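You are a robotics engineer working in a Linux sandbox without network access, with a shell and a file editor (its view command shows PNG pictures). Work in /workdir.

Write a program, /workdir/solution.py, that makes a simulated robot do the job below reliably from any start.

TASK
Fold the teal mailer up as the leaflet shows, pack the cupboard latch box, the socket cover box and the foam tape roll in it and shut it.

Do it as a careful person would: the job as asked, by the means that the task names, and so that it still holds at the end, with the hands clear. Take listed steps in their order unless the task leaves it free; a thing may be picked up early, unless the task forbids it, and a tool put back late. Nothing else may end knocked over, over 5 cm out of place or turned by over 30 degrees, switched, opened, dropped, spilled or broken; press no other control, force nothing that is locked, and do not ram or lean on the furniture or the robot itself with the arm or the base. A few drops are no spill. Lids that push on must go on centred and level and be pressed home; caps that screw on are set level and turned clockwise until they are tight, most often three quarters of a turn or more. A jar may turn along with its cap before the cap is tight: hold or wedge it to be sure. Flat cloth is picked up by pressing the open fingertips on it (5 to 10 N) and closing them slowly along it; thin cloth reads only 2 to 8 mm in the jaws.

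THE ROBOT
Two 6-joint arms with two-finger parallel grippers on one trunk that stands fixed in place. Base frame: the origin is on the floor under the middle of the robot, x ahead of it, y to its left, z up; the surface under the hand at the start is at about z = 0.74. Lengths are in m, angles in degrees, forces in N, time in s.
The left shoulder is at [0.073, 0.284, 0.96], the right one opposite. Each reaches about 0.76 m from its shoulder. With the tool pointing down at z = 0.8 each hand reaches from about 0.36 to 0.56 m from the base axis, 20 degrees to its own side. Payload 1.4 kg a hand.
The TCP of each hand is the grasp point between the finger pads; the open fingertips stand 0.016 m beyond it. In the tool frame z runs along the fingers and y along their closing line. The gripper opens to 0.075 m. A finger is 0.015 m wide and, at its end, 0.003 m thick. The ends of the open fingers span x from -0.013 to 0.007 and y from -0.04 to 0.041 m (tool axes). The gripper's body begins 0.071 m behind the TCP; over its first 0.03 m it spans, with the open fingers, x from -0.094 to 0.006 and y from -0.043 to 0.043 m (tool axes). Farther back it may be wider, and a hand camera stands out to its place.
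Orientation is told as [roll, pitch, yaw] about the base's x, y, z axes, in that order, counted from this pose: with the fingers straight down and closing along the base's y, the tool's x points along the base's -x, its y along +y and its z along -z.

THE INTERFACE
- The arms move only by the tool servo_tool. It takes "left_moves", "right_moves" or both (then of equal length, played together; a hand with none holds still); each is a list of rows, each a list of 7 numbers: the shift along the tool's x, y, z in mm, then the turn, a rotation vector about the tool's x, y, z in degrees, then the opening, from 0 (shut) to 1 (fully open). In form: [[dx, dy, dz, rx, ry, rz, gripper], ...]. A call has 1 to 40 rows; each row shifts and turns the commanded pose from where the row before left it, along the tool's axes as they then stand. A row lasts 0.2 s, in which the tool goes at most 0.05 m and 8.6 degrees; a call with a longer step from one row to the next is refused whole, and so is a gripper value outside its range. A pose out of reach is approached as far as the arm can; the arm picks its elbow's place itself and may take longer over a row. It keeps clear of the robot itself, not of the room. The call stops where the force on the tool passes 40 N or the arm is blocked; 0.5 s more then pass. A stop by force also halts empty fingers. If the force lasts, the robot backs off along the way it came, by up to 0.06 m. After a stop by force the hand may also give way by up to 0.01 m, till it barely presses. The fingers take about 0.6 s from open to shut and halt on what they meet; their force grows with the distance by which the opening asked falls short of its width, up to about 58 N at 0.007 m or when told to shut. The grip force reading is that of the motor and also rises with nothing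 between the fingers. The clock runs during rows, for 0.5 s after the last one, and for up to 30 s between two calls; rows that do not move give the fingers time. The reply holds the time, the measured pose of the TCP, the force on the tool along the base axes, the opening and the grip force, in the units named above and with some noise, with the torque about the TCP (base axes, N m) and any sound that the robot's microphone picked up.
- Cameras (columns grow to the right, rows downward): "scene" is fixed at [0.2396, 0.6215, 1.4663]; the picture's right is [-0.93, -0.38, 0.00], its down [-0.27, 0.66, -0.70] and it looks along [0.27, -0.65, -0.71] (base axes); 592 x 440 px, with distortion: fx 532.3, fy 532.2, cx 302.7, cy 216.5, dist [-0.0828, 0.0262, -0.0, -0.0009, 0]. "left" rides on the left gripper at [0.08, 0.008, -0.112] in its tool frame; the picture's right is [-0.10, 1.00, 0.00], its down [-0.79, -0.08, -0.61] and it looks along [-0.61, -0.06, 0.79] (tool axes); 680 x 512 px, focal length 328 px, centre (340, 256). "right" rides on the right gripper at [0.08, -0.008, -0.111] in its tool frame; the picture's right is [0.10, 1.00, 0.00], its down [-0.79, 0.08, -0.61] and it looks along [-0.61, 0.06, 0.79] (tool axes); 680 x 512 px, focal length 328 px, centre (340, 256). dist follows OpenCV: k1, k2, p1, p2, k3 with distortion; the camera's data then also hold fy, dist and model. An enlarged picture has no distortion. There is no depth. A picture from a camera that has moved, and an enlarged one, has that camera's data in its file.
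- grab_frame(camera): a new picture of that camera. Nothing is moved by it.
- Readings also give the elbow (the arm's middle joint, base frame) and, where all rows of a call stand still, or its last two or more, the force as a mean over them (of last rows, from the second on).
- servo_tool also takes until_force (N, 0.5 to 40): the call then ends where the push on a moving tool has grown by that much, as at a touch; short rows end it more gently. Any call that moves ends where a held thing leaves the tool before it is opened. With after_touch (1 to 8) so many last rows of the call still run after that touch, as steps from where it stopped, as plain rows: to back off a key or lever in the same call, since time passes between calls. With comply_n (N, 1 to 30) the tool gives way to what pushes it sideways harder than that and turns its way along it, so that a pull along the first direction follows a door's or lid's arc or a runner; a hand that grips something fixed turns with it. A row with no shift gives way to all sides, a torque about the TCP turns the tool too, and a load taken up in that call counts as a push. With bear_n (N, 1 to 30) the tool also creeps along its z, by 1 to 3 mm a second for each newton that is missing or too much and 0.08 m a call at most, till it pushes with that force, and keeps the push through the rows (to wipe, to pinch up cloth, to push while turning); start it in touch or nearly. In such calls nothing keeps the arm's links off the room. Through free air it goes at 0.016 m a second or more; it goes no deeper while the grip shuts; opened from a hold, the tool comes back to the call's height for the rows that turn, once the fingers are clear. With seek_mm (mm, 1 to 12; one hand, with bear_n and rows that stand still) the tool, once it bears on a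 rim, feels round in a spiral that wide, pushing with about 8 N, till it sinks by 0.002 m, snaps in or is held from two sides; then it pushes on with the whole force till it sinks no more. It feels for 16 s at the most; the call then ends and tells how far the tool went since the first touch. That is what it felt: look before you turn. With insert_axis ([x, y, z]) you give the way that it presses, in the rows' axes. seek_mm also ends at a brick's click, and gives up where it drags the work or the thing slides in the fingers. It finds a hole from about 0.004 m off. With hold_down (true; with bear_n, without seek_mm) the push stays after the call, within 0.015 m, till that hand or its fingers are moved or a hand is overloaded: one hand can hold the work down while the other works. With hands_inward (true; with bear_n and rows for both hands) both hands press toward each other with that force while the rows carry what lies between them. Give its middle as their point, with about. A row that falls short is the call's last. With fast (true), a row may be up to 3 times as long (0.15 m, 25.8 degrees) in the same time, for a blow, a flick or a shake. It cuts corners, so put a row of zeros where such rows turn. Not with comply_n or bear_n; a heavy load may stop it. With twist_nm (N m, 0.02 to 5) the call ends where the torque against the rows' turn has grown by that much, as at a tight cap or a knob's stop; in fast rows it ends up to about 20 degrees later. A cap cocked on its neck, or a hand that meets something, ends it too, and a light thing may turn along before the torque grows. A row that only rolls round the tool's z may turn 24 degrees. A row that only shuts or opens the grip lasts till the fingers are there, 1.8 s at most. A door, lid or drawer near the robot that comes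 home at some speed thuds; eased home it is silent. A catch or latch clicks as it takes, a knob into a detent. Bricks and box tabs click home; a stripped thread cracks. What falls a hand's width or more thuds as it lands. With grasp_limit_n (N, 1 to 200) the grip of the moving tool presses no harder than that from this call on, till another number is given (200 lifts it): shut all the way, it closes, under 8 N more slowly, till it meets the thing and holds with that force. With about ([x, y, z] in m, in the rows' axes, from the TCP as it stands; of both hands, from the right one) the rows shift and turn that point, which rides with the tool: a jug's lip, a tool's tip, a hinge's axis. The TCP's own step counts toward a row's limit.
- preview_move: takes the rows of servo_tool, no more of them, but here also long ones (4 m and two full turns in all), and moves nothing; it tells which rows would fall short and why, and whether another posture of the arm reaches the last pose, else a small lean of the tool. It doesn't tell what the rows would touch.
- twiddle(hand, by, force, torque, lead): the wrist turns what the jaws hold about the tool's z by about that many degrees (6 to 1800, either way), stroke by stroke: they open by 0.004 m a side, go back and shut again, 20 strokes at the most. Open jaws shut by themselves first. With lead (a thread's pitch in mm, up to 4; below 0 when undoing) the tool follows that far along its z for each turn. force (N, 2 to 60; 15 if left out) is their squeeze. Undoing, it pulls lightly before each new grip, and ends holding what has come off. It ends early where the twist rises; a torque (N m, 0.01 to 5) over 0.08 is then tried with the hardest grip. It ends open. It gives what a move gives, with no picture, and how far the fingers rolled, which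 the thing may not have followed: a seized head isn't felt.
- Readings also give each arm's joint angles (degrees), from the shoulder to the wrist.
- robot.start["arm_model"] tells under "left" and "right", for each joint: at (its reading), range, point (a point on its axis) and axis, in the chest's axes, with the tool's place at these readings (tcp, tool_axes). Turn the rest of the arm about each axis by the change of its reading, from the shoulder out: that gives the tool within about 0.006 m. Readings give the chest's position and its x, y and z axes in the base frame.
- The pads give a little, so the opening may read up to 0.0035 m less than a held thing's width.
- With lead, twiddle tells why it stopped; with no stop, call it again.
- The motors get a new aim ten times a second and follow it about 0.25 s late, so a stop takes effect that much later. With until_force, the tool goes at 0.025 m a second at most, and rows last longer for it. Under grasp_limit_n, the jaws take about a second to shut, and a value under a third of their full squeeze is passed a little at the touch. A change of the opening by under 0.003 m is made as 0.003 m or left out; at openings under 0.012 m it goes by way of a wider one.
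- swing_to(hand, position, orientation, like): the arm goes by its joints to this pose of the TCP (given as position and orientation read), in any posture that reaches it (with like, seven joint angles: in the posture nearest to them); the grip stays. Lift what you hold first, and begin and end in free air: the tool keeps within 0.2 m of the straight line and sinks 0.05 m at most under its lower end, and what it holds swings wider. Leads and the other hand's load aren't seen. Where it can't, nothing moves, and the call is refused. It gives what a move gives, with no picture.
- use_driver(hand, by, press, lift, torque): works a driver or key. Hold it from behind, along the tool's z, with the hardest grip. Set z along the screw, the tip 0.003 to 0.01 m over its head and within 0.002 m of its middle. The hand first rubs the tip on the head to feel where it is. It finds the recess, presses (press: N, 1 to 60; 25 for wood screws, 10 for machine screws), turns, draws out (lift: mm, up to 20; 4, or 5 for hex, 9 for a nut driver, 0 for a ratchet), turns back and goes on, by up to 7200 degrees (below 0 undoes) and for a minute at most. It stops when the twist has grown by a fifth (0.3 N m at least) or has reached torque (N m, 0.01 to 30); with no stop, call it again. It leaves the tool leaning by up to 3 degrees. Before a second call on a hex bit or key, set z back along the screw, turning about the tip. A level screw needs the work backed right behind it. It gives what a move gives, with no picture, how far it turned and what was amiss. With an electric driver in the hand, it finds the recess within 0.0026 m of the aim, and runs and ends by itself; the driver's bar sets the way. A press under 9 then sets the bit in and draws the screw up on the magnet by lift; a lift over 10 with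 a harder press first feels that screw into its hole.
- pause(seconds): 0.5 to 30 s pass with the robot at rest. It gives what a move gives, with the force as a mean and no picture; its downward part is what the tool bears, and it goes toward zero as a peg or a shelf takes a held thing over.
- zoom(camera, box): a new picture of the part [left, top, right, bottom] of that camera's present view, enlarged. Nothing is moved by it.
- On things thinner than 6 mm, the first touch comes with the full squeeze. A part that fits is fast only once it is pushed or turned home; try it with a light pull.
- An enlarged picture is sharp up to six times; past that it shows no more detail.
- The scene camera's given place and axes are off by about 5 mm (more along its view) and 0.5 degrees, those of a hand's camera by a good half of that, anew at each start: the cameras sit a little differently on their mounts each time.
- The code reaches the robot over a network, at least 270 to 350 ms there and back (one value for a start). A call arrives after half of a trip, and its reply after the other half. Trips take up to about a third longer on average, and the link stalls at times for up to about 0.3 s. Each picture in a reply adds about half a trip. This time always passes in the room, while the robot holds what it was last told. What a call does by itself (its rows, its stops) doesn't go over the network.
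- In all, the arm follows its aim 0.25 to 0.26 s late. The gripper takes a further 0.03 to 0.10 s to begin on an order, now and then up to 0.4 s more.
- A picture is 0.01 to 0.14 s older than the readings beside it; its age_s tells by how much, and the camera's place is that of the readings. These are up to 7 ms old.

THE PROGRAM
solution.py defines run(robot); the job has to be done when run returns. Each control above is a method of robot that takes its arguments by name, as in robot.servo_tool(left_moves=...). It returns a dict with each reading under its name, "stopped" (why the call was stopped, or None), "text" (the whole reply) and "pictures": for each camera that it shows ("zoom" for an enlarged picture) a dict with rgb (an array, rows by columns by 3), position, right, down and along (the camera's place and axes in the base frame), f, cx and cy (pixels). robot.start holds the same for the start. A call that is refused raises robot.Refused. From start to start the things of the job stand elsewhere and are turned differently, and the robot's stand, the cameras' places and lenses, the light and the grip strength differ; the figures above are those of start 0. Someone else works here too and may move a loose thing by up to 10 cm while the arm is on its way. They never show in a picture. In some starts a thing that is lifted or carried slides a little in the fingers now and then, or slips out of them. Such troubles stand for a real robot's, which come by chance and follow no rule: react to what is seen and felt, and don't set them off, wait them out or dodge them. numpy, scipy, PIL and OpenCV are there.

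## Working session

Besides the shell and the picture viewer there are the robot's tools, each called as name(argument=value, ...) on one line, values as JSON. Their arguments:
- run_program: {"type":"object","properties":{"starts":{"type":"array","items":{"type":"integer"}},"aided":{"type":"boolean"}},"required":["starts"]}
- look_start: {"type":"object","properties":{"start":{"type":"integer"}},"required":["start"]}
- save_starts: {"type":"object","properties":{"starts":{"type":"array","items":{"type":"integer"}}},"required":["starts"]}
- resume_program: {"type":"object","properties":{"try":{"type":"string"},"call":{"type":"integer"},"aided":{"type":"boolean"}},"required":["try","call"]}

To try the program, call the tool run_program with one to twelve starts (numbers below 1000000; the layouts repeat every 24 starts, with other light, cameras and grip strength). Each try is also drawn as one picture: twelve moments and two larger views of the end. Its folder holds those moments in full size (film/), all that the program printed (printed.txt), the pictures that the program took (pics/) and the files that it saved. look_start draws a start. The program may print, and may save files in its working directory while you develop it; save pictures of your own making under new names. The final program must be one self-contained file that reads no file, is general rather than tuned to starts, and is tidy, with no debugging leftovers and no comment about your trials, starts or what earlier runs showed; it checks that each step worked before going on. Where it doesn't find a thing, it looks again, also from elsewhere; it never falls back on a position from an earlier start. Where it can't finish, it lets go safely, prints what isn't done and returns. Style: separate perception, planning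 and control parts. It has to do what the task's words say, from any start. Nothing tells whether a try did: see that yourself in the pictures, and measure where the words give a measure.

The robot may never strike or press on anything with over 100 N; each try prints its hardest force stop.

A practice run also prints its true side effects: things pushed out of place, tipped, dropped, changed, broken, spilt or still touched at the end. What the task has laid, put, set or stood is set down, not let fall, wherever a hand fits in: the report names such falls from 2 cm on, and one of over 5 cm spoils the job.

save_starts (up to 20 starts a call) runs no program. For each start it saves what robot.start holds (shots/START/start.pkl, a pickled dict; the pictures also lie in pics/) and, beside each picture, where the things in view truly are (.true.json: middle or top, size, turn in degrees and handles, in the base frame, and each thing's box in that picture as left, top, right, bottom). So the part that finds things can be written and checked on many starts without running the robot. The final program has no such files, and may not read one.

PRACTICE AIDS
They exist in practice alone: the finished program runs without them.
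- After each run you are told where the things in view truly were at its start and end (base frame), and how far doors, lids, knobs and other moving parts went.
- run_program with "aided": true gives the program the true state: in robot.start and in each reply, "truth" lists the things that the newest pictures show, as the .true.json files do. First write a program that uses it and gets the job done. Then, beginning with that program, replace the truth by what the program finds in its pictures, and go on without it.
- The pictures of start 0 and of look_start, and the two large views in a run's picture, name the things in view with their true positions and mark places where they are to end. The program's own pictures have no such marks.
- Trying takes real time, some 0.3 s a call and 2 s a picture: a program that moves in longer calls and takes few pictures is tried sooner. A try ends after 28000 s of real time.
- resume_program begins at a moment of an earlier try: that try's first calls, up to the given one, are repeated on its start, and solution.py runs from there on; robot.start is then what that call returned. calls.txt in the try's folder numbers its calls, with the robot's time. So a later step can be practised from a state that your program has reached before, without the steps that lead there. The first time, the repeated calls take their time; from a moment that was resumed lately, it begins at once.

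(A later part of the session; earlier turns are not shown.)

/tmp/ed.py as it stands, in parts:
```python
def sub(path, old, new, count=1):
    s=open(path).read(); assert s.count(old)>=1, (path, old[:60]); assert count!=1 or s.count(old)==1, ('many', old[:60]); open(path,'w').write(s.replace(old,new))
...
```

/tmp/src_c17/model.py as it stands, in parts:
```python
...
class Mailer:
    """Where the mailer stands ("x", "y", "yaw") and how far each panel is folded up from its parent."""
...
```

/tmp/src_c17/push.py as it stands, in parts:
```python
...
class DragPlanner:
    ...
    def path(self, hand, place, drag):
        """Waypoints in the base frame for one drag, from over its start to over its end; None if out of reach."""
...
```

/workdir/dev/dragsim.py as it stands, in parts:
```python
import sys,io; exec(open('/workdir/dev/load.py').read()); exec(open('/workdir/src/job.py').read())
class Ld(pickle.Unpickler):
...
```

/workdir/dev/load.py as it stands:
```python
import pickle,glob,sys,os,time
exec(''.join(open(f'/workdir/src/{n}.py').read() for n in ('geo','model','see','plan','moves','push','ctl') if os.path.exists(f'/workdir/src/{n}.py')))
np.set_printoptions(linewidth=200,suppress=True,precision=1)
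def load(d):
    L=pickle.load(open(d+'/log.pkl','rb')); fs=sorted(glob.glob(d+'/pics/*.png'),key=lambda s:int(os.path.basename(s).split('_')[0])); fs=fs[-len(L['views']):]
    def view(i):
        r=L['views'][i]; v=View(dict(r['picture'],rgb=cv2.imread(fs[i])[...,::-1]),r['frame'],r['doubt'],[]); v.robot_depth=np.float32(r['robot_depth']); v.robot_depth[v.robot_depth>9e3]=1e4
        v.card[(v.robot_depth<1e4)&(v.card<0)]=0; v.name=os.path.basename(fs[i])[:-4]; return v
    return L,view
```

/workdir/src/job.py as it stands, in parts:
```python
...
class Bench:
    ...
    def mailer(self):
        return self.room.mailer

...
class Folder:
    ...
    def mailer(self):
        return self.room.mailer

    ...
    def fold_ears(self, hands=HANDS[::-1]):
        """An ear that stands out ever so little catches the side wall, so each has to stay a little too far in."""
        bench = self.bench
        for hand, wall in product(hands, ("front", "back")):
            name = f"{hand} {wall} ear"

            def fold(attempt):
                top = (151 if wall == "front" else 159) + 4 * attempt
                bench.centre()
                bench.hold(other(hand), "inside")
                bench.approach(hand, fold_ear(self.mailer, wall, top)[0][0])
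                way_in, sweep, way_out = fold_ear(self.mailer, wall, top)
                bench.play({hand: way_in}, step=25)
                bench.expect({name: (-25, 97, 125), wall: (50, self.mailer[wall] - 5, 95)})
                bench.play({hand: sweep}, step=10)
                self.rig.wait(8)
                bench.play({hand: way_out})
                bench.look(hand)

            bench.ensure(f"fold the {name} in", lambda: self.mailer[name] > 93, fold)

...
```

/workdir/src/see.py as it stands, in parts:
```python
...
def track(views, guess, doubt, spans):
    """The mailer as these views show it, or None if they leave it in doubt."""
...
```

```bash
cd /workdir; cat > dev/t14.py <<'EOF'
exec(open('/workdir/dev/load.py').read())
from multiprocessing import Pool
def work(d):
    L,view=load(d); out=[]
    for i,r in enumerate(L['looks']):
        ks=list(r['spans'])
        if not ks or 'ear' not in ks[0] or not r['ok']: continue
        wall=ks[1]; guess=Mailer(r['guess']); vs=[view(j) for j in range(r['first'],r['last'])]
        spans=dict(r['spans']); before=guess[wall]+5; spans[wall]=(50,before)
        fit=track(vs,guess,r['doubt'],spans); old=Mailer(r['estimate']); T=r['truth']
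        n=lambda m,k: np.nan if m is None else m[k]
        new=fit and fit.mailer
        out.append((os.path.basename(d),ks[0],len(vs),before,T.get(wall,np.nan),old[wall],n(new,wall),T.get(ks[0],np.nan),old[ks[0]],n(new,ks[0])))
    return out
if __name__=='__main__':
    ds=sorted(os.path.dirname(f) for f in glob.glob('runs/07[06]*/log.pkl')+glob.glob('runs/082*/log.pkl'))
    with Pool(2) as p: R=[r for o in p.map(work,ds) for r in o]
    A=np.array([r[3:] for r in R],float)
    print(len(R),'true-before max',np.nanmax(A[:,1]-A[:,0]),'wall err old',np.nanmax(np.abs(A[:,2]-A[:,1])),'new',np.nanmax(np.abs(A[:,3]-A[:,1])),'none',np.isnan(A[:,3]).sum(),'ear err old',np.nanmax(np.abs(A[:,5]-A[:,4])),'new',np.nanmax(np.abs(A[:,6]-A[:,4])))
    for r in R:
        if np.isnan(r[6]) or max(abs(r[5]-r[4]),abs(r[6]-r[4]),abs(r[8]-r[7]),abs(r[9]-r[7]))>3 or r[4]>r[3]+1: print(r[:3],np.round(r[3:],1))
EOF
time python3 dev/t14.py
```

```text
141 true-before max 3.1710226799224017 wall err old 8.050921960954057 new 6.340229091081383 none 0 ear err old 8.205878142843332 new 6.361986580620979
('070_start30', 'left back ear', 2) [ 62.4  63.5  62.6  62.6 101.8  98.8  98.8]
('070_start33', 'right front ear', 2) [ 85.2  75.6  75.8  75.8  98.  101.4 101.4]
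('070_start38', 'left back ear', 2) [ 64.   67.   66.3  66.3 101.6 101.  101. ]
('070_start38', 'right back ear', 2) [ 87.1  88.2  87.5  87.5 101.8 101.  101. ]
('070_start41', 'left back ear', 2) [61.4 63.  63.1 62.9 99.  99.  98.9]
('070_start46', 'left back ear', 2) [61.3 63.4 62.9 62.8 95.9 97.  96.7]
('076_start72', 'left back ear', 2) [63.8 65.9 65.5 65.5 97.8 97.8 97.8]
('076_start75', 'right front ear', 2) [ 85.7  77.2  77.6  77.7  97.1 100.5 100.5]
('076_start75', 'left back ear', 2) [62.2 65.4 64.4 64.4 94.8 95.3 95.3]
('076_start83', 'left back ear', 2) [ 65.2  67.6  67.   67.  100.   99.5  99.5]
('076_start87', 'right front ear', 2) [ 87.8  76.7  77.   77.   97.6 100.7 100.7]
('076_start87', 'left back ear', 2) [ 63.8  66.5  66.5  66.5  99.8 102.  102. ]
('076_start92', 'left front ear', 2) [ 75.8  70.9  79.   77.2  99.3 107.5 105.7]
('076_start92', 'left back ear', 2) [63.6 66.3 65.8 65.8 96.5 96.6 96.6]
('076_start95', 'right front ear', 2) [ 87.5  76.1  76.2  76.3  97.5 100.7 100.7]
('076_start95', 'left back ear', 2) [64.6 65.9 65.4 65.4 97.8 96.5 96.5]
('082_start133', 'left back ear', 2) [64.4 65.5 64.8 64.8 96.8 98.1 98.1]
('082_start144', 'left back ear', 2) [62.9 65.9 65.5 65.5 96.1 96.9 96.9]
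('082_start145', 'left back ear', 2) [ 63.7  65.   64.7  64.8 100.8 100.3 101.5]
('082_start146', 'right front ear', 2) [ 87.7  76.5  76.8  76.8  97.9 101.  101. ]
('082_start147', 'right front ear', 2) [85.  77.1 77.3 77.4 95.3 98.4 98.4]
('082_start152', 'left back ear', 2) [63.9 65.9 65.5 65.5 95.2 95.9 95.9]
real	0m28.730s
user	0m53.713s
sys	0m0.398s
```

```bash
cd /workdir; python3 - <<'EOF'
exec(open('/tmp/ed.py').read())
sub('src/job.py','wall: (50, self.mailer[wall] - 5, 95)})','wall: (50, self.mailer[wall] - 5, self.mailer[wall])})')
sub('src/job.py','''        """An ear that stands out ever so little catches the side wall, so each has to stay a little too far in."""
''','''        """An ear that stands out ever so little catches the side wall, so each has to stay a little too far in.

        The push on an ear leans its wall outward, if anything.
        """
''')
EOF
python3 dev/build.py e1.py && time python3 dev/mock.py -q 1 10 | tail -12; python3 dev/build.py final; python3 dev/lint.py; diff /tmp/final_085.py solution.py
```

```text
start 1
   909.5 DONE
    [(405, 0, 90), (405, 0, 90), (405, 0, 90)]
start 10
   925.3 DONE
    [(405, 0, 90), (405, 0, 90), (405, 0, 90)]
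unused run
2770 lines; {100: 249, 110: 126, 120: 0, 125: 0, 130: 0, 135: 0, 140: 0}
1810c1810,1811
<         return View(picture, frame @ self.mounts[camera], doubt, parts)
---
>         loads = [apply(arm.tool, arm.load) for arm in self.arms.values() if len(arm.load)]
>         return View(picture, frame @ self.mounts[camera], doubt, parts + loads)
1974c1975
<     def approach(self, hand, point):
---
>     def approach(self, hand, point, least=1):
1977c1978
<         self.look(hand, least=1)
---
>         self.look(hand, least)
2260c2261
<         bench.go(hand, way_in[0])
---
>         bench.approach(hand, way_in[0], least=2)
2262d2262
<         bench.look(hand)
2438c2438,2441
<         """An ear that stands out ever so little catches the side wall, so each has to stay a little too far in."""
---
>         """An ear that stands out ever so little catches the side wall, so each has to stay a little too far in.
> 
>         The push on an ear leans its wall outward, if anything.
>         """
2450c2453
<                 bench.expect({name: (-25, 97, 125), wall: (50, self.mailer[wall] - 5, 95)})
---
>                 bench.expect({name: (-25, 97, 125), wall: (50, self.mailer[wall] - 5, self.mailer[wall])})
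real	0m23.849s
user	0m23.392s
sys	0m0.648s
```

run_program(starts=[178,179,180,181,182,183,184,185,186,187,188,189])

```text
start 178: the program ran to its end; ended at 1171 s after 772 calls; force stops 1, the hardest at 40 N; side effects: none; picture: runs/086_start178/film.png
truly, at the start (base frame, m): teal mailer middle [0.379, -0.05, 0.741], turned -86.0 degrees; cupboard latch box middle [0.507, 0.376, 0.749], turned -176.0 degrees; teal mailer inside top [0.382, -0.049, 0.743], turned -86.0 degrees; socket cover box middle [0.301, -0.363, 0.748], turned 26.0 degrees; foam tape roll middle [0.462, -0.394, 0.748], turned 134.0 degrees; teal mailer left front ear middle [0.281, 0.057, 0.741], turned to -0.0 degrees (shut 90.0, open 0.0); teal mailer right front ear middle [0.298, -0.17, 0.741], turned to -0.0 degrees (shut 90.0, open 0.0); teal mailer right wall top middle [0.391, -0.219, 0.741], turned to 0.0 degrees (shut 90.0, open 0.0); teal mailer right inner wall middle [0.394, -0.258, 0.741], turned to 0.0 degrees (shut 90.0, open 0.0); teal mailer right outer wall middle [0.388, -0.179, 0.741], turned to -0.0 degrees (shut 90.0, open 0.0); teal mailer front wall middle [0.289, -0.056, 0.741], turned to -0.0 degrees (shut 90.0, open 0.0); teal mailer left outer wall middle [0.369, 0.08, 0.741], turned to -0.0 degrees (shut 90.0, open 0.0); teal mailer left wall top middle [0.366, 0.12, 0.741], turned to 0.0 degrees (shut 90.0, open 0.0); teal mailer left inner wall middle [0.363, 0.159, 0.741], turned to 0.0 degrees (shut 90.0, open 0.0); teal mailer right back ear middle [0.476, -0.157, 0.741], turned to 0.0 degrees (shut 90.0, open 0.0); teal mailer left back ear middle [0.459, 0.071, 0.741], turned to 0.0 degrees (shut 90.0, open 0.0)
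truly, at the end (base frame, m): teal mailer middle [0.4, 0.008, 0.741], turned -89.0 degrees; cupboard latch box middle [0.402, 0.005, 0.752], turned 90.0 degrees; socket cover box middle [0.401, 0.01, 0.769], turned 92.0 degrees; foam tape roll middle [0.401, 0.009, 0.786], turned -136.0 degrees; teal mailer left wall top middle [0.399, 0.099, 0.814], turned to 93.0 degrees (shut 90.0, open 0.0); teal mailer right wall top middle [0.401, -0.082, 0.814], turned to 92.3 degrees (shut 90.0, open 0.0); teal mailer left front ear middle [0.368, 0.098, 0.777], turned to 90.0 degrees (shut 90.0, open 0.0); teal mailer left outer wall middle [0.399, 0.102, 0.778], turned to 89.7 degrees (shut 90.0, open 0.0); teal mailer left lid wing middle [0.4, 0.086, 0.787], turned to 98.3 degrees (shut 90.0, open 0.0); teal mailer right front ear middle [0.371, -0.082, 0.777], turned to 89.5 degrees (shut 90.0, open 0.0); teal mailer right outer wall middle [0.401, -0.085, 0.778], turned to 89.6 degrees (shut 90.0, open 0.0); teal mailer right inner wall middle [0.401, -0.078, 0.778], turned to 87.1 degrees (shut 90.0, open 0.0); teal mailer right lid wing middle [0.402, -0.07, 0.787], turned to 98.1 degrees (shut 90.0, open 0.0); teal mailer lid middle [0.4, 0.008, 0.814], turned to 90.0 degrees (shut 90.0, open 0.0); teal mailer tuck flap middle [0.349, 0.008, 0.78], turned to 89.7 degrees (shut 90.0, open 0.0); teal mailer front wall middle [0.346, 0.008, 0.778], turned to 89.3 degrees (shut 90.0, open 0.0)
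truly, parts that move: teal mailer left front ear turns from 90 (shut) to 0 (open) degrees: -0 at the start, -23 to 164.2 on the way, 90 at the end; teal mailer right front ear turns from 90 (shut) to 0 (open) degrees: -0 at the start, -23 to 163 on the way, 89.5 at the end; teal mailer right wall top turns from 90 (shut) to 0 (open) degrees: 0 at the start, -0.1 to 93.5 on the way, 92.3 at the end; teal mailer right inner wall turns from 90 (shut) to 0 (open) degrees: 0 at the start, -0.1 to 111.1 on the way, 87.1 at the end; teal mailer right outer wall turns from 90 (shut) to 0 (open) degrees: -0 at the start, -0.4 to 90.2 on the way, 89.6 at the end; teal mailer front wall turns from 90 (shut) to 0 (open) degrees: -0 at the start, -0 to 146.6 on the way, 89.3 at the end; teal mailer left outer wall turns from 90 (shut) to 0 (open) degrees: -0 at the start, -0 to 90.3 on the way, 89.7 at the end; teal mailer left wall top turns from 90 (shut) to 0 (open) degrees: 0 at the start, 0 to 93.8 on the way, 93 at the end
The mailer is folded, packed and shut.

start 179: the program ran to its end; ended at 1270 s after 798 calls; force stops 2, the hardest at 40 N; side effects: none; picture: runs/086_start179/film.png
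truly, at the start (base frame, m): teal mailer middle [0.332, -0.097, 0.741], turned -94.0 degrees; cupboard latch box middle [0.489, 0.179, 0.749], turned -131.0 degrees; teal mailer inside top [0.336, -0.098, 0.743], turned -94.0 degrees; socket cover box middle [0.398, -0.442, 0.748], turned 116.0 degrees; foam tape roll middle [0.598, -0.276, 0.748], turned 161.0 degrees; teal mailer left front ear middle [0.251, 0.022, 0.741], turned to -0.0 degrees (shut 90.0, open 0.0); teal mailer right wall top middle [0.321, -0.267, 0.741], turned to 0.0 degrees (shut 90.0, open 0.0); teal mailer right inner wall middle [0.318, -0.306, 0.741], turned to 0.0 degrees (shut 90.0, open 0.0); teal mailer right outer wall middle [0.323, -0.227, 0.741], turned to -0.0 degrees (shut 90.0, open 0.0); teal mailer left outer wall middle [0.341, 0.032, 0.741], turned to -0.0 degrees (shut 90.0, open 0.0); teal mailer left wall top middle [0.343, 0.072, 0.741], turned to 0.0 degrees (shut 90.0, open 0.0); teal mailer right back ear middle [0.413, -0.217, 0.741], turned to 0.0 degrees (shut 90.0, open 0.0); teal mailer left inner wall middle [0.346, 0.111, 0.741], turned to 0.0 degrees (shut 90.0, open 0.0); teal mailer front wall middle [0.242, -0.091, 0.741], turned to -0.0 degrees (shut 90.0, open 0.0); teal mailer right front ear middle [0.236, -0.205, 0.741], turned to -0.0 degrees (shut 90.0, open 0.0); teal mailer left back ear middle [0.429, 0.01, 0.741], turned to 0.0 degrees (shut 90.0, open 0.0)
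truly, at the end (base frame, m): teal mailer middle [0.407, -0.001, 0.741], turned -90.0 degrees; cupboard latch box middle [0.409, -0.006, 0.752], turned 89.0 degrees; socket cover box middle [0.406, -0.001, 0.769], turned -91.0 degrees; foam tape roll middle [0.408, -0.005, 0.786], turned 72.0 degrees; teal mailer right wall top middle [0.408, -0.091, 0.815], turned to 88.9 degrees (shut 90.0, open 0.0); teal mailer left wall top middle [0.407, 0.089, 0.814], turned to 91.3 degrees (shut 90.0, open 0.0); teal mailer right front ear middle [0.377, -0.091, 0.777], turned to 89.5 degrees (shut 90.0, open 0.0); teal mailer left front ear middle [0.376, 0.089, 0.777], turned to 90.0 degrees (shut 90.0, open 0.0); teal mailer right outer wall middle [0.408, -0.094, 0.778], turned to 89.6 degrees (shut 90.0, open 0.0); teal mailer left outer wall middle [0.406, 0.093, 0.778], turned to 89.7 degrees (shut 90.0, open 0.0); teal mailer right inner wall middle [0.408, -0.087, 0.779], turned to 90.6 degrees (shut 90.0, open 0.0); teal mailer right lid wing middle [0.41, -0.079, 0.786], turned to 98.1 degrees (shut 90.0, open 0.0); teal mailer left lid wing middle [0.409, 0.078, 0.786], turned to 97.4 degrees (shut 90.0, open 0.0); teal mailer right back ear middle [0.437, -0.091, 0.776], turned to 89.5 degrees (shut 90.0, open 0.0); teal mailer lid middle [0.407, -0.001, 0.812], turned to 91.4 degrees (shut 90.0, open 0.0); teal mailer front wall middle [0.353, -0.001, 0.778], turned to 89.4 degrees (shut 90.0, open 0.0)
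truly, parts that move: teal mailer left front ear turns from 90 (shut) to 0 (open) degrees: -0 at the start, -29.1 to 164.3 on the way, 90 at the end; teal mailer right wall top turns from 90 (shut) to 0 (open) degrees: 0 at the start, -0.2 to 90.4 on the way, 88.9 at the end; teal mailer right inner wall turns from 90 (shut) to 0 (open) degrees: 0 at the start, -0.2 to 107.1 on the way, 90.6 at the end; teal mailer right outer wall turns from 90 (shut) to 0 (open) degrees: -0 at the start, -0 to 90.1 on the way, 89.6 at the end; teal mailer left outer wall turns from 90 (shut) to 0 (open) degrees: -0 at the start, -0 to 90.4 on the way, 89.7 at the end; teal mailer left wall top turns from 90 (shut) to 0 (open) degrees: 0 at the start, -0.1 to 91.7 on the way, 91.3 at the end; teal mailer right back ear turns from 90 (shut) to 0 (open) degrees: 0 at the start, -17.9 to 172 on the way, 89.5 at the end; teal mailer left inner wall turns from 90 (shut) to 0 (open) degrees: 0 at the start, 0 to 110 on the way, 88.1 at the end
The mailer is folded, packed and shut.

start 180: the program ran to its end; ended at 1285 s after 802 calls; force stops 1, the hardest at 40 N; side effects: none; picture: runs/086_start180/film.png
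truly, at the start (base frame, m): teal mailer middle [0.43, -0.122, 0.741], turned -81.0 degrees; cupboard latch box middle [0.514, 0.366, 0.749], turned -165.0 degrees; teal mailer inside top [0.434, -0.121, 0.743], turned -81.0 degrees; socket cover box middle [0.459, -0.463, 0.748], turned 156.0 degrees; foam tape roll middle [0.6, -0.406, 0.748], turned 82.0 degrees; teal mailer left front ear middle [0.323, -0.023, 0.741], turned to -0.0 degrees (shut 90.0, open 0.0); teal mailer left wall top middle [0.402, 0.046, 0.741], turned to 0.0 degrees (shut 90.0, open 0.0); teal mailer left outer wall middle [0.409, 0.007, 0.741], turned to -0.0 degrees (shut 90.0, open 0.0); teal mailer left inner wall middle [0.396, 0.085, 0.741], turned to 0.0 degrees (shut 90.0, open 0.0); teal mailer front wall middle [0.341, -0.136, 0.741], turned to -0.0 degrees (shut 90.0, open 0.0); teal mailer left back ear middle [0.499, 0.005, 0.741], turned to 0.0 degrees (shut 90.0, open 0.0); teal mailer back wall middle [0.519, -0.107, 0.741], turned to -0.0 degrees (shut 90.0, open 0.0); teal mailer right front ear middle [0.36, -0.248, 0.741], turned to -0.0 degrees (shut 90.0, open 0.0); teal mailer left lid wing middle [0.589, 0.015, 0.741], turned to 0.0 degrees (shut 90.0, open 0.0); teal mailer right outer wall middle [0.451, -0.25, 0.741], turned to -0.0 degrees (shut 90.0, open 0.0); teal mailer right inner wall middle [0.464, -0.328, 0.741], turned to 0.0 degrees (shut 90.0, open 0.0)
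truly, at the end (base frame, m): teal mailer middle [0.402, 0.002, 0.741], turned -90.0 degrees; cupboard latch box middle [0.404, -0.001, 0.752], turned 88.0 degrees; socket cover box middle [0.404, 0.002, 0.769], turned -91.0 degrees; foam tape roll middle [0.403, 0.003, 0.786], turned 170.0 degrees; teal mailer left wall top middle [0.402, 0.092, 0.814], turned to 92.0 degrees (shut 90.0, open 0.0); teal mailer right wall top middle [0.402, -0.088, 0.815], turned to 89.3 degrees (shut 90.0, open 0.0); teal mailer left front ear middle [0.372, 0.092, 0.777], turned to 90.0 degrees (shut 90.0, open 0.0); teal mailer right front ear middle [0.372, -0.088, 0.777], turned to 89.5 degrees (shut 90.0, open 0.0); teal mailer left outer wall middle [0.402, 0.096, 0.778], turned to 89.7 degrees (shut 90.0, open 0.0); teal mailer right outer wall middle [0.402, -0.091, 0.778], turned to 89.6 degrees (shut 90.0, open 0.0); teal mailer left inner wall middle [0.402, 0.089, 0.778], turned to 87.4 degrees (shut 90.0, open 0.0); teal mailer right inner wall middle [0.402, -0.084, 0.779], turned to 90.2 degrees (shut 90.0, open 0.0); teal mailer left lid wing middle [0.404, 0.081, 0.785], turned to 97.7 degrees (shut 90.0, open 0.0); teal mailer right lid wing middle [0.404, -0.076, 0.785], turned to 97.8 degrees (shut 90.0, open 0.0); teal mailer right back ear middle [0.432, -0.088, 0.776], turned to 89.5 degrees (shut 90.0, open 0.0); teal mailer lid middle [0.403, 0.002, 0.812], turned to 91.5 degrees (shut 90.0, open 0.0)
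truly, parts that move: teal mailer left front ear turns from 90 (shut) to 0 (open) degrees: -0 at the start, -23.4 to 165.4 on the way, 90 at the end; teal mailer left wall top turns from 90 (shut) to 0 (open) degrees: 0 at the start, 0 to 93.2 on the way, 92 at the end; teal mailer left outer wall turns from 90 (shut) to 0 (open) degrees: -0 at the start, -1.4 to 90.3 on the way, 89.7 at the end; teal mailer left inner wall turns from 90 (shut) to 0 (open) degrees: 0 at the start, 0 to 104.2 on the way, 87.4 at the end; teal mailer front wall turns from 90 (shut) to 0 (open) degrees: -0 at the start, -0 to 146.7 on the way, 89.4 at the end; teal mailer left back ear turns from 90 (shut) to 0 (open) degrees: 0 at the start, -23.4 to 159.7 on the way, 90 at the end; teal mailer back wall turns from 90 (shut) to 0 (open) degrees: -0 at the start, -0 to 146.4 on the way, 91 at the end; teal mailer right front ear turns from 90 (shut) to 0 (open) degrees: -0 at the start, -23.4 to 163.5 on the way, 89.5 at the end
The mailer is folded, packed and shut.

start 181: the program ran to its end; ended at 1318 s after 827 calls; force stops 0; side effects: none; picture: runs/086_start181/film.png
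truly, at the start (base frame, m): teal mailer middle [0.295, -0.092, 0.741], turned -68.0 degrees; cupboard latch box middle [0.534, 0.312, 0.749], turned -70.0 degrees; teal mailer inside top [0.298, -0.091, 0.743], turned -68.0 degrees; socket cover box middle [0.541, -0.24, 0.748], turned 52.0 degrees; foam tape roll middle [0.257, -0.365, 0.748], turned 143.0 degrees; teal mailer left outer wall middle [0.246, 0.028, 0.741], turned to -0.0 degrees (shut 90.0, open 0.0); teal mailer right wall top middle [0.358, -0.25, 0.741], turned to 0.0 degrees (shut 90.0, open 0.0); teal mailer right inner wall middle [0.373, -0.286, 0.741], turned to 0.0 degrees (shut 90.0, open 0.0); teal mailer left back ear middle [0.334, 0.047, 0.741], turned to 0.0 degrees (shut 90.0, open 0.0); teal mailer right outer wall middle [0.343, -0.213, 0.741], turned to -0.0 degrees (shut 90.0, open 0.0); teal mailer left wall top middle [0.231, 0.065, 0.741], turned to 0.0 degrees (shut 90.0, open 0.0); teal mailer left inner wall middle [0.216, 0.101, 0.741], turned to 0.0 degrees (shut 90.0, open 0.0); teal mailer right back ear middle [0.42, -0.165, 0.741], turned to 0.0 degrees (shut 90.0, open 0.0); teal mailer left front ear middle [0.169, -0.02, 0.741], turned to -0.0 degrees (shut 90.0, open 0.0); teal mailer right front ear middle [0.255, -0.231, 0.741], turned to -0.0 degrees (shut 90.0, open 0.0); teal mailer back wall middle [0.379, -0.058, 0.741], turned to -0.0 degrees (shut 90.0, open 0.0)
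truly, at the end (base frame, m): teal mailer middle [0.4, 0.001, 0.741], turned -88.0 degrees; cupboard latch box middle [0.401, -0.002, 0.752], turned 90.0 degrees; socket cover box middle [0.4, 0.002, 0.769], turned 93.0 degrees; foam tape roll middle [0.403, 0.001, 0.786], turned -126.0 degrees; teal mailer left wall top middle [0.397, 0.091, 0.815], turned to 89.7 degrees (shut 90.0, open 0.0); teal mailer right wall top middle [0.404, -0.089, 0.815], turned to 89.1 degrees (shut 90.0, open 0.0); teal mailer right front ear middle [0.373, -0.09, 0.777], turned to 89.5 degrees (shut 90.0, open 0.0); teal mailer left outer wall middle [0.397, 0.095, 0.778], turned to 89.6 degrees (shut 90.0, open 0.0); teal mailer left front ear middle [0.367, 0.09, 0.777], turned to 90.0 degrees (shut 90.0, open 0.0); teal mailer right outer wall middle [0.404, -0.092, 0.778], turned to 89.6 degrees (shut 90.0, open 0.0); teal mailer right inner wall middle [0.404, -0.085, 0.779], turned to 90.3 degrees (shut 90.0, open 0.0); teal mailer left lid wing middle [0.4, 0.079, 0.786], turned to 97.9 degrees (shut 90.0, open 0.0); teal mailer right lid wing middle [0.405, -0.077, 0.786], turned to 98.2 degrees (shut 90.0, open 0.0); teal mailer right back ear middle [0.433, -0.088, 0.776], turned to 89.5 degrees (shut 90.0, open 0.0); teal mailer lid middle [0.401, 0.001, 0.812], turned to 91.4 degrees (shut 90.0, open 0.0); teal mailer front wall middle [0.346, -0.001, 0.778], turned to 89.4 degrees (shut 90.0, open 0.0)
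truly, parts that move: teal mailer left outer wall turns from 90 (shut) to 0 (open) degrees: -0 at the start, -0 to 90.3 on the way, 89.6 at the end; teal mailer right wall top turns from 90 (shut) to 0 (open) degrees: 0 at the start, -0.1 to 90.1 on the way, 89.1 at the end; teal mailer right inner wall turns from 90 (shut) to 0 (open) degrees: 0 at the start, -0.1 to 109.9 on the way, 90.3 at the end; teal mailer left back ear turns from 90 (shut) to 0 (open) degrees: 0 at the start, -19.5 to 159.1 on the way, 90 at the end; teal mailer right outer wall turns from 90 (shut) to 0 (open) degrees: -0 at the start, -0 to 90.2 on the way, 89.6 at the end; teal mailer left wall top turns from 90 (shut) to 0 (open) degrees: 0 at the start, 0 to 90.5 on the way, 89.7 at the end; teal mailer left inner wall turns from 90 (shut) to 0 (open) degrees: 0 at the start, -0.1 to 110 on the way, 89.8 at the end; teal mailer right back ear turns from 90 (shut) to 0 (open) degrees: 0 at the start, -19.5 to 161.3 on the way, 89.5 at the end
The mailer is folded, packed and shut.

start 182: the program ran to its end; ended at 1229 s after 795 calls; force stops 0; side effects: none; picture: runs/086_start182/film.png
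truly, at the start (base frame, m): teal mailer middle [0.277, -0.155, 0.741], turned -106.0 degrees; cupboard latch box middle [0.423, 0.257, 0.749], turned 126.0 degrees; teal mailer inside top [0.281, -0.156, 0.743], turned -106.0 degrees; socket cover box middle [0.523, -0.365, 0.748], turned -102.0 degrees; foam tape roll middle [0.561, -0.473, 0.748], turned -120.0 degrees; teal mailer left front ear middle [0.223, -0.021, 0.741], turned to -0.0 degrees (shut 90.0, open 0.0); teal mailer left wall top middle [0.324, 0.008, 0.741], turned to 0.0 degrees (shut 90.0, open 0.0); teal mailer right back ear middle [0.33, -0.29, 0.741], turned to 0.0 degrees (shut 90.0, open 0.0); teal mailer left outer wall middle [0.313, -0.031, 0.741], turned to -0.0 degrees (shut 90.0, open 0.0); teal mailer right lid wing middle [0.418, -0.31, 0.741], turned to 0.0 degrees (shut 90.0, open 0.0); teal mailer left inner wall middle [0.335, 0.045, 0.741], turned to 0.0 degrees (shut 90.0, open 0.0); teal mailer right outer wall middle [0.24, -0.28, 0.741], turned to -0.0 degrees (shut 90.0, open 0.0); teal mailer right wall top middle [0.229, -0.318, 0.741], turned to 0.0 degrees (shut 90.0, open 0.0); teal mailer right inner wall middle [0.218, -0.356, 0.741], turned to 0.0 degrees (shut 90.0, open 0.0); teal mailer left back ear middle [0.394, -0.071, 0.741], turned to 0.0 degrees (shut 90.0, open 0.0); teal mailer back wall middle [0.364, -0.181, 0.741], turned to -0.0 degrees (shut 90.0, open 0.0)
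truly, at the end (base frame, m): teal mailer middle [0.395, -0.002, 0.741], turned -90.0 degrees; socket cover box middle [0.396, 0.0, 0.769], turned -92.0 degrees; foam tape roll middle [0.4, -0.001, 0.786], turned -122.0 degrees; teal mailer right wall top middle [0.396, -0.092, 0.815], turned to 89.5 degrees (shut 90.0, open 0.0); teal mailer left wall top middle [0.395, 0.088, 0.814], turned to 93.9 degrees (shut 90.0, open 0.0); teal mailer right outer wall middle [0.396, -0.096, 0.778], turned to 89.6 degrees (shut 90.0, open 0.0); teal mailer left outer wall middle [0.395, 0.091, 0.778], turned to 89.7 degrees (shut 90.0, open 0.0); teal mailer left front ear middle [0.365, 0.088, 0.777], turned to 90.0 degrees (shut 90.0, open 0.0); teal mailer right inner wall middle [0.396, -0.089, 0.779], turned to 90.0 degrees (shut 90.0, open 0.0); teal mailer right lid wing middle [0.398, -0.081, 0.785], turned to 95.6 degrees (shut 90.0, open 0.0); teal mailer left lid wing middle [0.397, 0.076, 0.786], turned to 99.3 degrees (shut 90.0, open 0.0); teal mailer lid middle [0.396, -0.002, 0.812], turned to 91.4 degrees (shut 90.0, open 0.0); teal mailer front wall middle [0.341, -0.002, 0.778], turned to 89.5 degrees (shut 90.0, open 0.0); teal mailer tuck flap middle [0.344, -0.002, 0.777], turned to 88.2 degrees (shut 90.0, open 0.0); teal mailer back wall middle [0.449, -0.002, 0.778], turned to 90.9 degrees (shut 90.0, open 0.0)
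truly, parts that move: teal mailer left front ear turns from 90 (shut) to 0 (open) degrees: -0 at the start, -27.8 to 164.7 on the way, 90 at the end; teal mailer left wall top turns from 90 (shut) to 0 (open) degrees: 0 at the start, 0 to 94.8 on the way, 93.9 at the end; teal mailer right back ear turns from 90 (shut) to 0 (open) degrees: 0 at the start, -16.4 to 157.8 on the way, 89.5 at the end; teal mailer left outer wall turns from 90 (shut) to 0 (open) degrees: -0 at the start, -0 to 90.4 on the way, 89.7 at the end; teal mailer right lid wing turns from 90 (shut) to 0 (open) degrees: 0 at the start, -1.3 to 164.1 on the way, 95.6 at the end; teal mailer left inner wall turns from 90 (shut) to 0 (open) degrees: 0 at the start, -0.1 to 106.3 on the way, 85.6 at the end; teal mailer right outer wall turns from 90 (shut) to 0 (open) degrees: -0 at the start, -0 to 90.1 on the way, 89.6 at the end; teal mailer right wall top turns from 90 (shut) to 0 (open) degrees: 0 at the start, -0.1 to 90.8 on the way, 89.5 at the end
The mailer is folded, packed and shut.

start 183: the program ran to its end; ended at 1268 s after 763 calls; force stops 0; side effects: none; picture: runs/086_start183/film.png
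truly, at the start (base frame, m): teal mailer middle [0.385, 0.077, 0.741], turned -90.0 degrees; cupboard latch box middle [0.397, 0.43, 0.749], turned -92.0 degrees; teal mailer inside top [0.389, 0.077, 0.743], turned -90.0 degrees; socket cover box middle [0.492, -0.209, 0.748], turned 85.0 degrees; foam tape roll middle [0.298, -0.207, 0.748], turned 57.0 degrees; teal mailer left outer wall middle [0.385, 0.207, 0.741], turned to -0.0 degrees (shut 90.0, open 0.0); teal mailer left wall top middle [0.385, 0.247, 0.741], turned to 0.0 degrees (shut 90.0, open 0.0); teal mailer right front ear middle [0.297, -0.037, 0.741], turned to -0.0 degrees (shut 90.0, open 0.0); teal mailer right wall top middle [0.386, -0.093, 0.741], turned to 0.0 degrees (shut 90.0, open 0.0); teal mailer right outer wall middle [0.386, -0.053, 0.741], turned to -0.0 degrees (shut 90.0, open 0.0); teal mailer left front ear middle [0.296, 0.191, 0.741], turned to -0.0 degrees (shut 90.0, open 0.0); teal mailer right inner wall middle [0.386, -0.132, 0.741], turned to 0.0 degrees (shut 90.0, open 0.0); teal mailer left inner wall middle [0.385, 0.286, 0.741], turned to 0.0 degrees (shut 90.0, open 0.0); teal mailer left back ear middle [0.474, 0.191, 0.741], turned to 0.0 degrees (shut 90.0, open 0.0); teal mailer front wall middle [0.295, 0.077, 0.741], turned to -0.0 degrees (shut 90.0, open 0.0); teal mailer right back ear middle [0.475, -0.037, 0.741], turned to 0.0 degrees (shut 90.0, open 0.0)
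truly, at the end (base frame, m): teal mailer middle [0.396, 0.001, 0.741], turned -90.0 degrees; cupboard latch box middle [0.399, 0.002, 0.752], turned 89.0 degrees; socket cover box middle [0.397, 0.006, 0.769], turned 90.0 degrees; foam tape roll middle [0.398, 0.0, 0.786], turned 146.0 degrees; teal mailer left wall top middle [0.395, 0.091, 0.814], turned to 90.6 degrees (shut 90.0, open 0.0); teal mailer right wall top middle [0.396, -0.09, 0.815], turned to 90.2 degrees (shut 90.0, open 0.0); teal mailer left front ear middle [0.365, 0.09, 0.777], turned to 90.0 degrees (shut 90.0, open 0.0); teal mailer left outer wall middle [0.395, 0.094, 0.778], turned to 89.6 degrees (shut 90.0, open 0.0); teal mailer right front ear middle [0.366, -0.09, 0.777], turned to 89.5 degrees (shut 90.0, open 0.0); teal mailer right outer wall middle [0.396, -0.093, 0.778], turned to 89.6 degrees (shut 90.0, open 0.0); teal mailer right inner wall middle [0.396, -0.086, 0.779], turned to 89.3 degrees (shut 90.0, open 0.0); teal mailer left lid wing middle [0.397, 0.079, 0.786], turned to 97.6 degrees (shut 90.0, open 0.0); teal mailer right lid wing middle [0.398, -0.077, 0.786], turned to 98.7 degrees (shut 90.0, open 0.0); teal mailer lid middle [0.396, 0.001, 0.812], turned to 91.4 degrees (shut 90.0, open 0.0); teal mailer front wall middle [0.341, 0.0, 0.778], turned to 89.4 degrees (shut 90.0, open 0.0); teal mailer tuck flap middle [0.344, 0.0, 0.777], turned to 88.2 degrees (shut 90.0, open 0.0)
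truly, parts that move: teal mailer left outer wall turns from 90 (shut) to 0 (open) degrees: -0 at the start, -0 to 90.3 on the way, 89.6 at the end; teal mailer left wall top turns from 90 (shut) to 0 (open) degrees: 0 at the start, -0.1 to 91.9 on the way, 90.6 at the end; teal mailer right front ear turns from 90 (shut) to 0 (open) degrees: -0 at the start, -27.8 to 163.1 on the way, 89.5 at the end; teal mailer right wall top turns from 90 (shut) to 0 (open) degrees: 0 at the start, -0.1 to 91.4 on the way, 90.2 at the end; teal mailer right outer wall turns from 90 (shut) to 0 (open) degrees: -0 at the start, -0 to 90.3 on the way, 89.6 at the end; teal mailer left front ear turns from 90 (shut) to 0 (open) degrees: -0 at the start, -27.8 to 163.8 on the way, 90 at the end; teal mailer right inner wall turns from 90 (shut) to 0 (open) degrees: 0 at the start, -0.1 to 109.4 on the way, 89.3 at the end; teal mailer left inner wall turns from 90 (shut) to 0 (open) degrees: 0 at the start, -0.1 to 111.7 on the way, 88.8 at the end
The mailer is folded, packed and shut.

start 184: the program ran to its end; ended at 1209 s after 788 calls; force stops 1, the hardest at 40 N; side effects: none; picture: runs/086_start184/film.png
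truly, at the start (base frame, m): teal mailer middle [0.389, 0.067, 0.741], turned -105.0 degrees; cupboard latch box middle [0.292, 0.468, 0.749], turned -136.0 degrees; teal mailer inside top [0.393, 0.066, 0.743], turned -105.0 degrees; socket cover box middle [0.429, -0.329, 0.748], turned -26.0 degrees; foam tape roll middle [0.421, -0.164, 0.748], turned 29.0 degrees; teal mailer right wall top middle [0.344, -0.097, 0.741], turned to 0.0 degrees (shut 90.0, open 0.0); teal mailer right inner wall middle [0.333, -0.135, 0.741], turned to 0.0 degrees (shut 90.0, open 0.0); teal mailer right outer wall middle [0.354, -0.058, 0.741], turned to -0.0 degrees (shut 90.0, open 0.0); teal mailer right front ear middle [0.273, -0.019, 0.741], turned to -0.0 degrees (shut 90.0, open 0.0); teal mailer front wall middle [0.302, 0.091, 0.741], turned to -0.0 degrees (shut 90.0, open 0.0); teal mailer right back ear middle [0.445, -0.067, 0.741], turned to 0.0 degrees (shut 90.0, open 0.0); teal mailer left front ear middle [0.334, 0.2, 0.741], turned to -0.0 degrees (shut 90.0, open 0.0); teal mailer left outer wall middle [0.424, 0.192, 0.741], turned to -0.0 degrees (shut 90.0, open 0.0); teal mailer left wall top middle [0.434, 0.231, 0.741], turned to 0.0 degrees (shut 90.0, open 0.0); teal mailer back wall middle [0.476, 0.043, 0.741], turned to -0.0 degrees (shut 90.0, open 0.0); teal mailer right lid wing middle [0.532, -0.086, 0.741], turned to 0.0 degrees (shut 90.0, open 0.0)
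truly, at the end (base frame, m): teal mailer middle [0.401, -0.001, 0.741], turned -90.0 degrees; socket cover box middle [0.402, 0.002, 0.769], turned 89.0 degrees; foam tape roll middle [0.403, -0.001, 0.786], turned 89.0 degrees; teal mailer right wall top middle [0.401, -0.091, 0.815], turned to 89.0 degrees (shut 90.0, open 0.0); teal mailer left wall top middle [0.401, 0.089, 0.814], turned to 92.0 degrees (shut 90.0, open 0.0); teal mailer right front ear middle [0.371, -0.091, 0.777], turned to 89.7 degrees (shut 90.0, open 0.0); teal mailer right outer wall middle [0.401, -0.094, 0.778], turned to 89.6 degrees (shut 90.0, open 0.0); teal mailer left front ear middle [0.37, 0.089, 0.777], turned to 90.0 degrees (shut 90.0, open 0.0); teal mailer left outer wall middle [0.401, 0.093, 0.778], turned to 89.7 degrees (shut 90.0, open 0.0); teal mailer right inner wall middle [0.401, -0.087, 0.779], turned to 90.5 degrees (shut 90.0, open 0.0); teal mailer right lid wing middle [0.403, -0.079, 0.786], turned to 98.5 degrees (shut 90.0, open 0.0); teal mailer left lid wing middle [0.403, 0.078, 0.786], turned to 97.4 degrees (shut 90.0, open 0.0); teal mailer lid middle [0.401, -0.001, 0.812], turned to 91.4 degrees (shut 90.0, open 0.0); teal mailer front wall middle [0.347, -0.001, 0.778], turned to 89.4 degrees (shut 90.0, open 0.0); teal mailer tuck flap middle [0.35, -0.001, 0.777], turned to 88.2 degrees (shut 90.0, open 0.0); teal mailer back wall middle [0.454, -0.001, 0.778], turned to 91.0 degrees (shut 90.0, open 0.0)
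truly, parts that move: teal mailer right wall top turns from 90 (shut) to 0 (open) degrees: 0 at the start, -0.1 to 90.1 on the way, 89 at the end; teal mailer right inner wall turns from 90 (shut) to 0 (open) degrees: 0 at the start, -0.1 to 107.1 on the way, 90.5 at the end; teal mailer right outer wall turns from 90 (shut) to 0 (open) degrees: -0 at the start, -0 to 90.3 on the way, 89.6 at the end; teal mailer right front ear turns from 90 (shut) to 0 (open) degrees: -0 at the start, -20.5 to 165 on the way, 89.7 at the end; teal mailer front wall turns from 90 (shut) to 0 (open) degrees: -0 at the start, -0 to 145.7 on the way, 89.4 at the end; teal mailer right back ear turns from 90 (shut) to 0 (open) degrees: 0 at the start, -20.6 to 167.4 on the way, 89.7 at the end; teal mailer left front ear turns from 90 (shut) to 0 (open) degrees: -0 at the start, -20.5 to 165.5 on the way, 90 at the end; teal mailer left outer wall turns from 90 (shut) to 0 (open) degrees: -0 at the start, -0 to 90.3 on the way, 89.7 at the end
The mailer is folded, packed and shut.

start 185: the program ran to its end; ended at 1224 s after 776 calls; force stops 0; side effects: none; picture: runs/086_start185/film.png
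truly, at the start (base frame, m): teal mailer middle [0.455, -0.011, 0.741], turned 125.0 degrees; cupboard latch box middle [0.441, 0.298, 0.749], turned -16.0 degrees; teal mailer inside top [0.452, -0.013, 0.743], turned 125.0 degrees; socket cover box middle [0.23, -0.325, 0.748], turned -100.0 degrees; foam tape roll middle [0.525, -0.406, 0.748], turned 116.0 degrees; teal mailer left lid wing middle [0.37, -0.202, 0.741], turned to 0.0 degrees (shut 90.0, open 0.0); teal mailer lid middle [0.308, -0.113, 0.741], turned to -0.0 degrees (shut 90.0, open 0.0); teal mailer tuck flap middle [0.238, -0.162, 0.741], turned to -0.0 degrees (shut 90.0, open 0.0); teal mailer left back ear middle [0.447, -0.155, 0.741], turned to 0.0 degrees (shut 90.0, open 0.0); teal mailer back wall middle [0.381, -0.062, 0.741], turned to -0.0 degrees (shut 90.0, open 0.0); teal mailer right lid wing middle [0.246, -0.023, 0.741], turned to 0.0 degrees (shut 90.0, open 0.0); teal mailer left outer wall middle [0.529, -0.117, 0.741], turned to -0.0 degrees (shut 90.0, open 0.0); teal mailer left wall top middle [0.552, -0.15, 0.741], turned to 0.0 degrees (shut 90.0, open 0.0); teal mailer right back ear middle [0.317, 0.032, 0.741], turned to 0.0 degrees (shut 90.0, open 0.0); teal mailer left inner wall middle [0.574, -0.182, 0.741], turned to 0.0 degrees (shut 90.0, open 0.0); teal mailer left front ear middle [0.593, -0.053, 0.741], turned to -0.0 degrees (shut 90.0, open 0.0)
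truly, at the end (base frame, m): teal mailer middle [0.39, 0.006, 0.741], turned -88.0 degrees; socket cover box middle [0.387, 0.007, 0.769], turned -88.0 degrees; foam tape roll middle [0.389, 0.009, 0.786], turned -151.0 degrees; teal mailer left wall top middle [0.387, 0.096, 0.814], turned to 91.4 degrees (shut 90.0, open 0.0); teal mailer right wall top middle [0.393, -0.084, 0.815], turned to 89.8 degrees (shut 90.0, open 0.0); teal mailer left outer wall middle [0.387, 0.1, 0.778], turned to 89.6 degrees (shut 90.0, open 0.0); teal mailer left front ear middle [0.356, 0.095, 0.777], turned to 90.0 degrees (shut 90.0, open 0.0); teal mailer left inner wall middle [0.387, 0.093, 0.778], turned to 88.0 degrees (shut 90.0, open 0.0); teal mailer left lid wing middle [0.389, 0.084, 0.786], turned to 99.3 degrees (shut 90.0, open 0.0); teal mailer right front ear middle [0.363, -0.085, 0.777], turned to 89.5 degrees (shut 90.0, open 0.0); teal mailer right outer wall middle [0.393, -0.087, 0.778], turned to 89.6 degrees (shut 90.0, open 0.0); teal mailer right inner wall middle [0.393, -0.08, 0.779], turned to 89.7 degrees (shut 90.0, open 0.0); teal mailer right lid wing middle [0.395, -0.072, 0.786], turned to 97.8 degrees (shut 90.0, open 0.0); teal mailer right back ear middle [0.423, -0.083, 0.776], turned to 89.5 degrees (shut 90.0, open 0.0); teal mailer lid middle [0.39, 0.006, 0.812], turned to 91.4 degrees (shut 90.0, open 0.0); teal mailer front wall middle [0.336, 0.004, 0.778], turned to 89.4 degrees (shut 90.0, open 0.0)
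truly, parts that move: teal mailer left lid wing turns from 90 (shut) to 0 (open) degrees: 0 at the start, -2.6 to 167.6 on the way, 99.3 at the end; teal mailer lid turns from 90 (shut) to 0 (open) degrees: -0 at the start, -16.7 to 91.5 on the way, 91.4 at the end; teal mailer tuck flap turns from 90 (shut) to 0 (open) degrees: -0 at the start, -1.4 to 114.2 on the way, 88.2 at the end; teal mailer left back ear turns from 90 (shut) to 0 (open) degrees: 0 at the start, -19.3 to 170.2 on the way, 89.7 at the end; teal mailer back wall turns from 90 (shut) to 0 (open) degrees: -0 at the start, -0 to 144.8 on the way, 90.9 at the end; teal mailer right lid wing turns from 90 (shut) to 0 (open) degrees: 0 at the start, 0 to 166.4 on the way, 97.8 at the end; teal mailer left outer wall turns from 90 (shut) to 0 (open) degrees: -0 at the start, -0 to 90.4 on the way, 89.6 at the end; teal mailer left wall top turns from 90 (shut) to 0 (open) degrees: 0 at the start, 0 to 92.7 on the way, 91.4 at the end
The mailer is folded, packed and shut.

start 186: the program ran to its end; ended at 1205 s after 773 calls; force stops 1, the hardest at 40 N; side effects: none; picture: runs/086_start186/film.png
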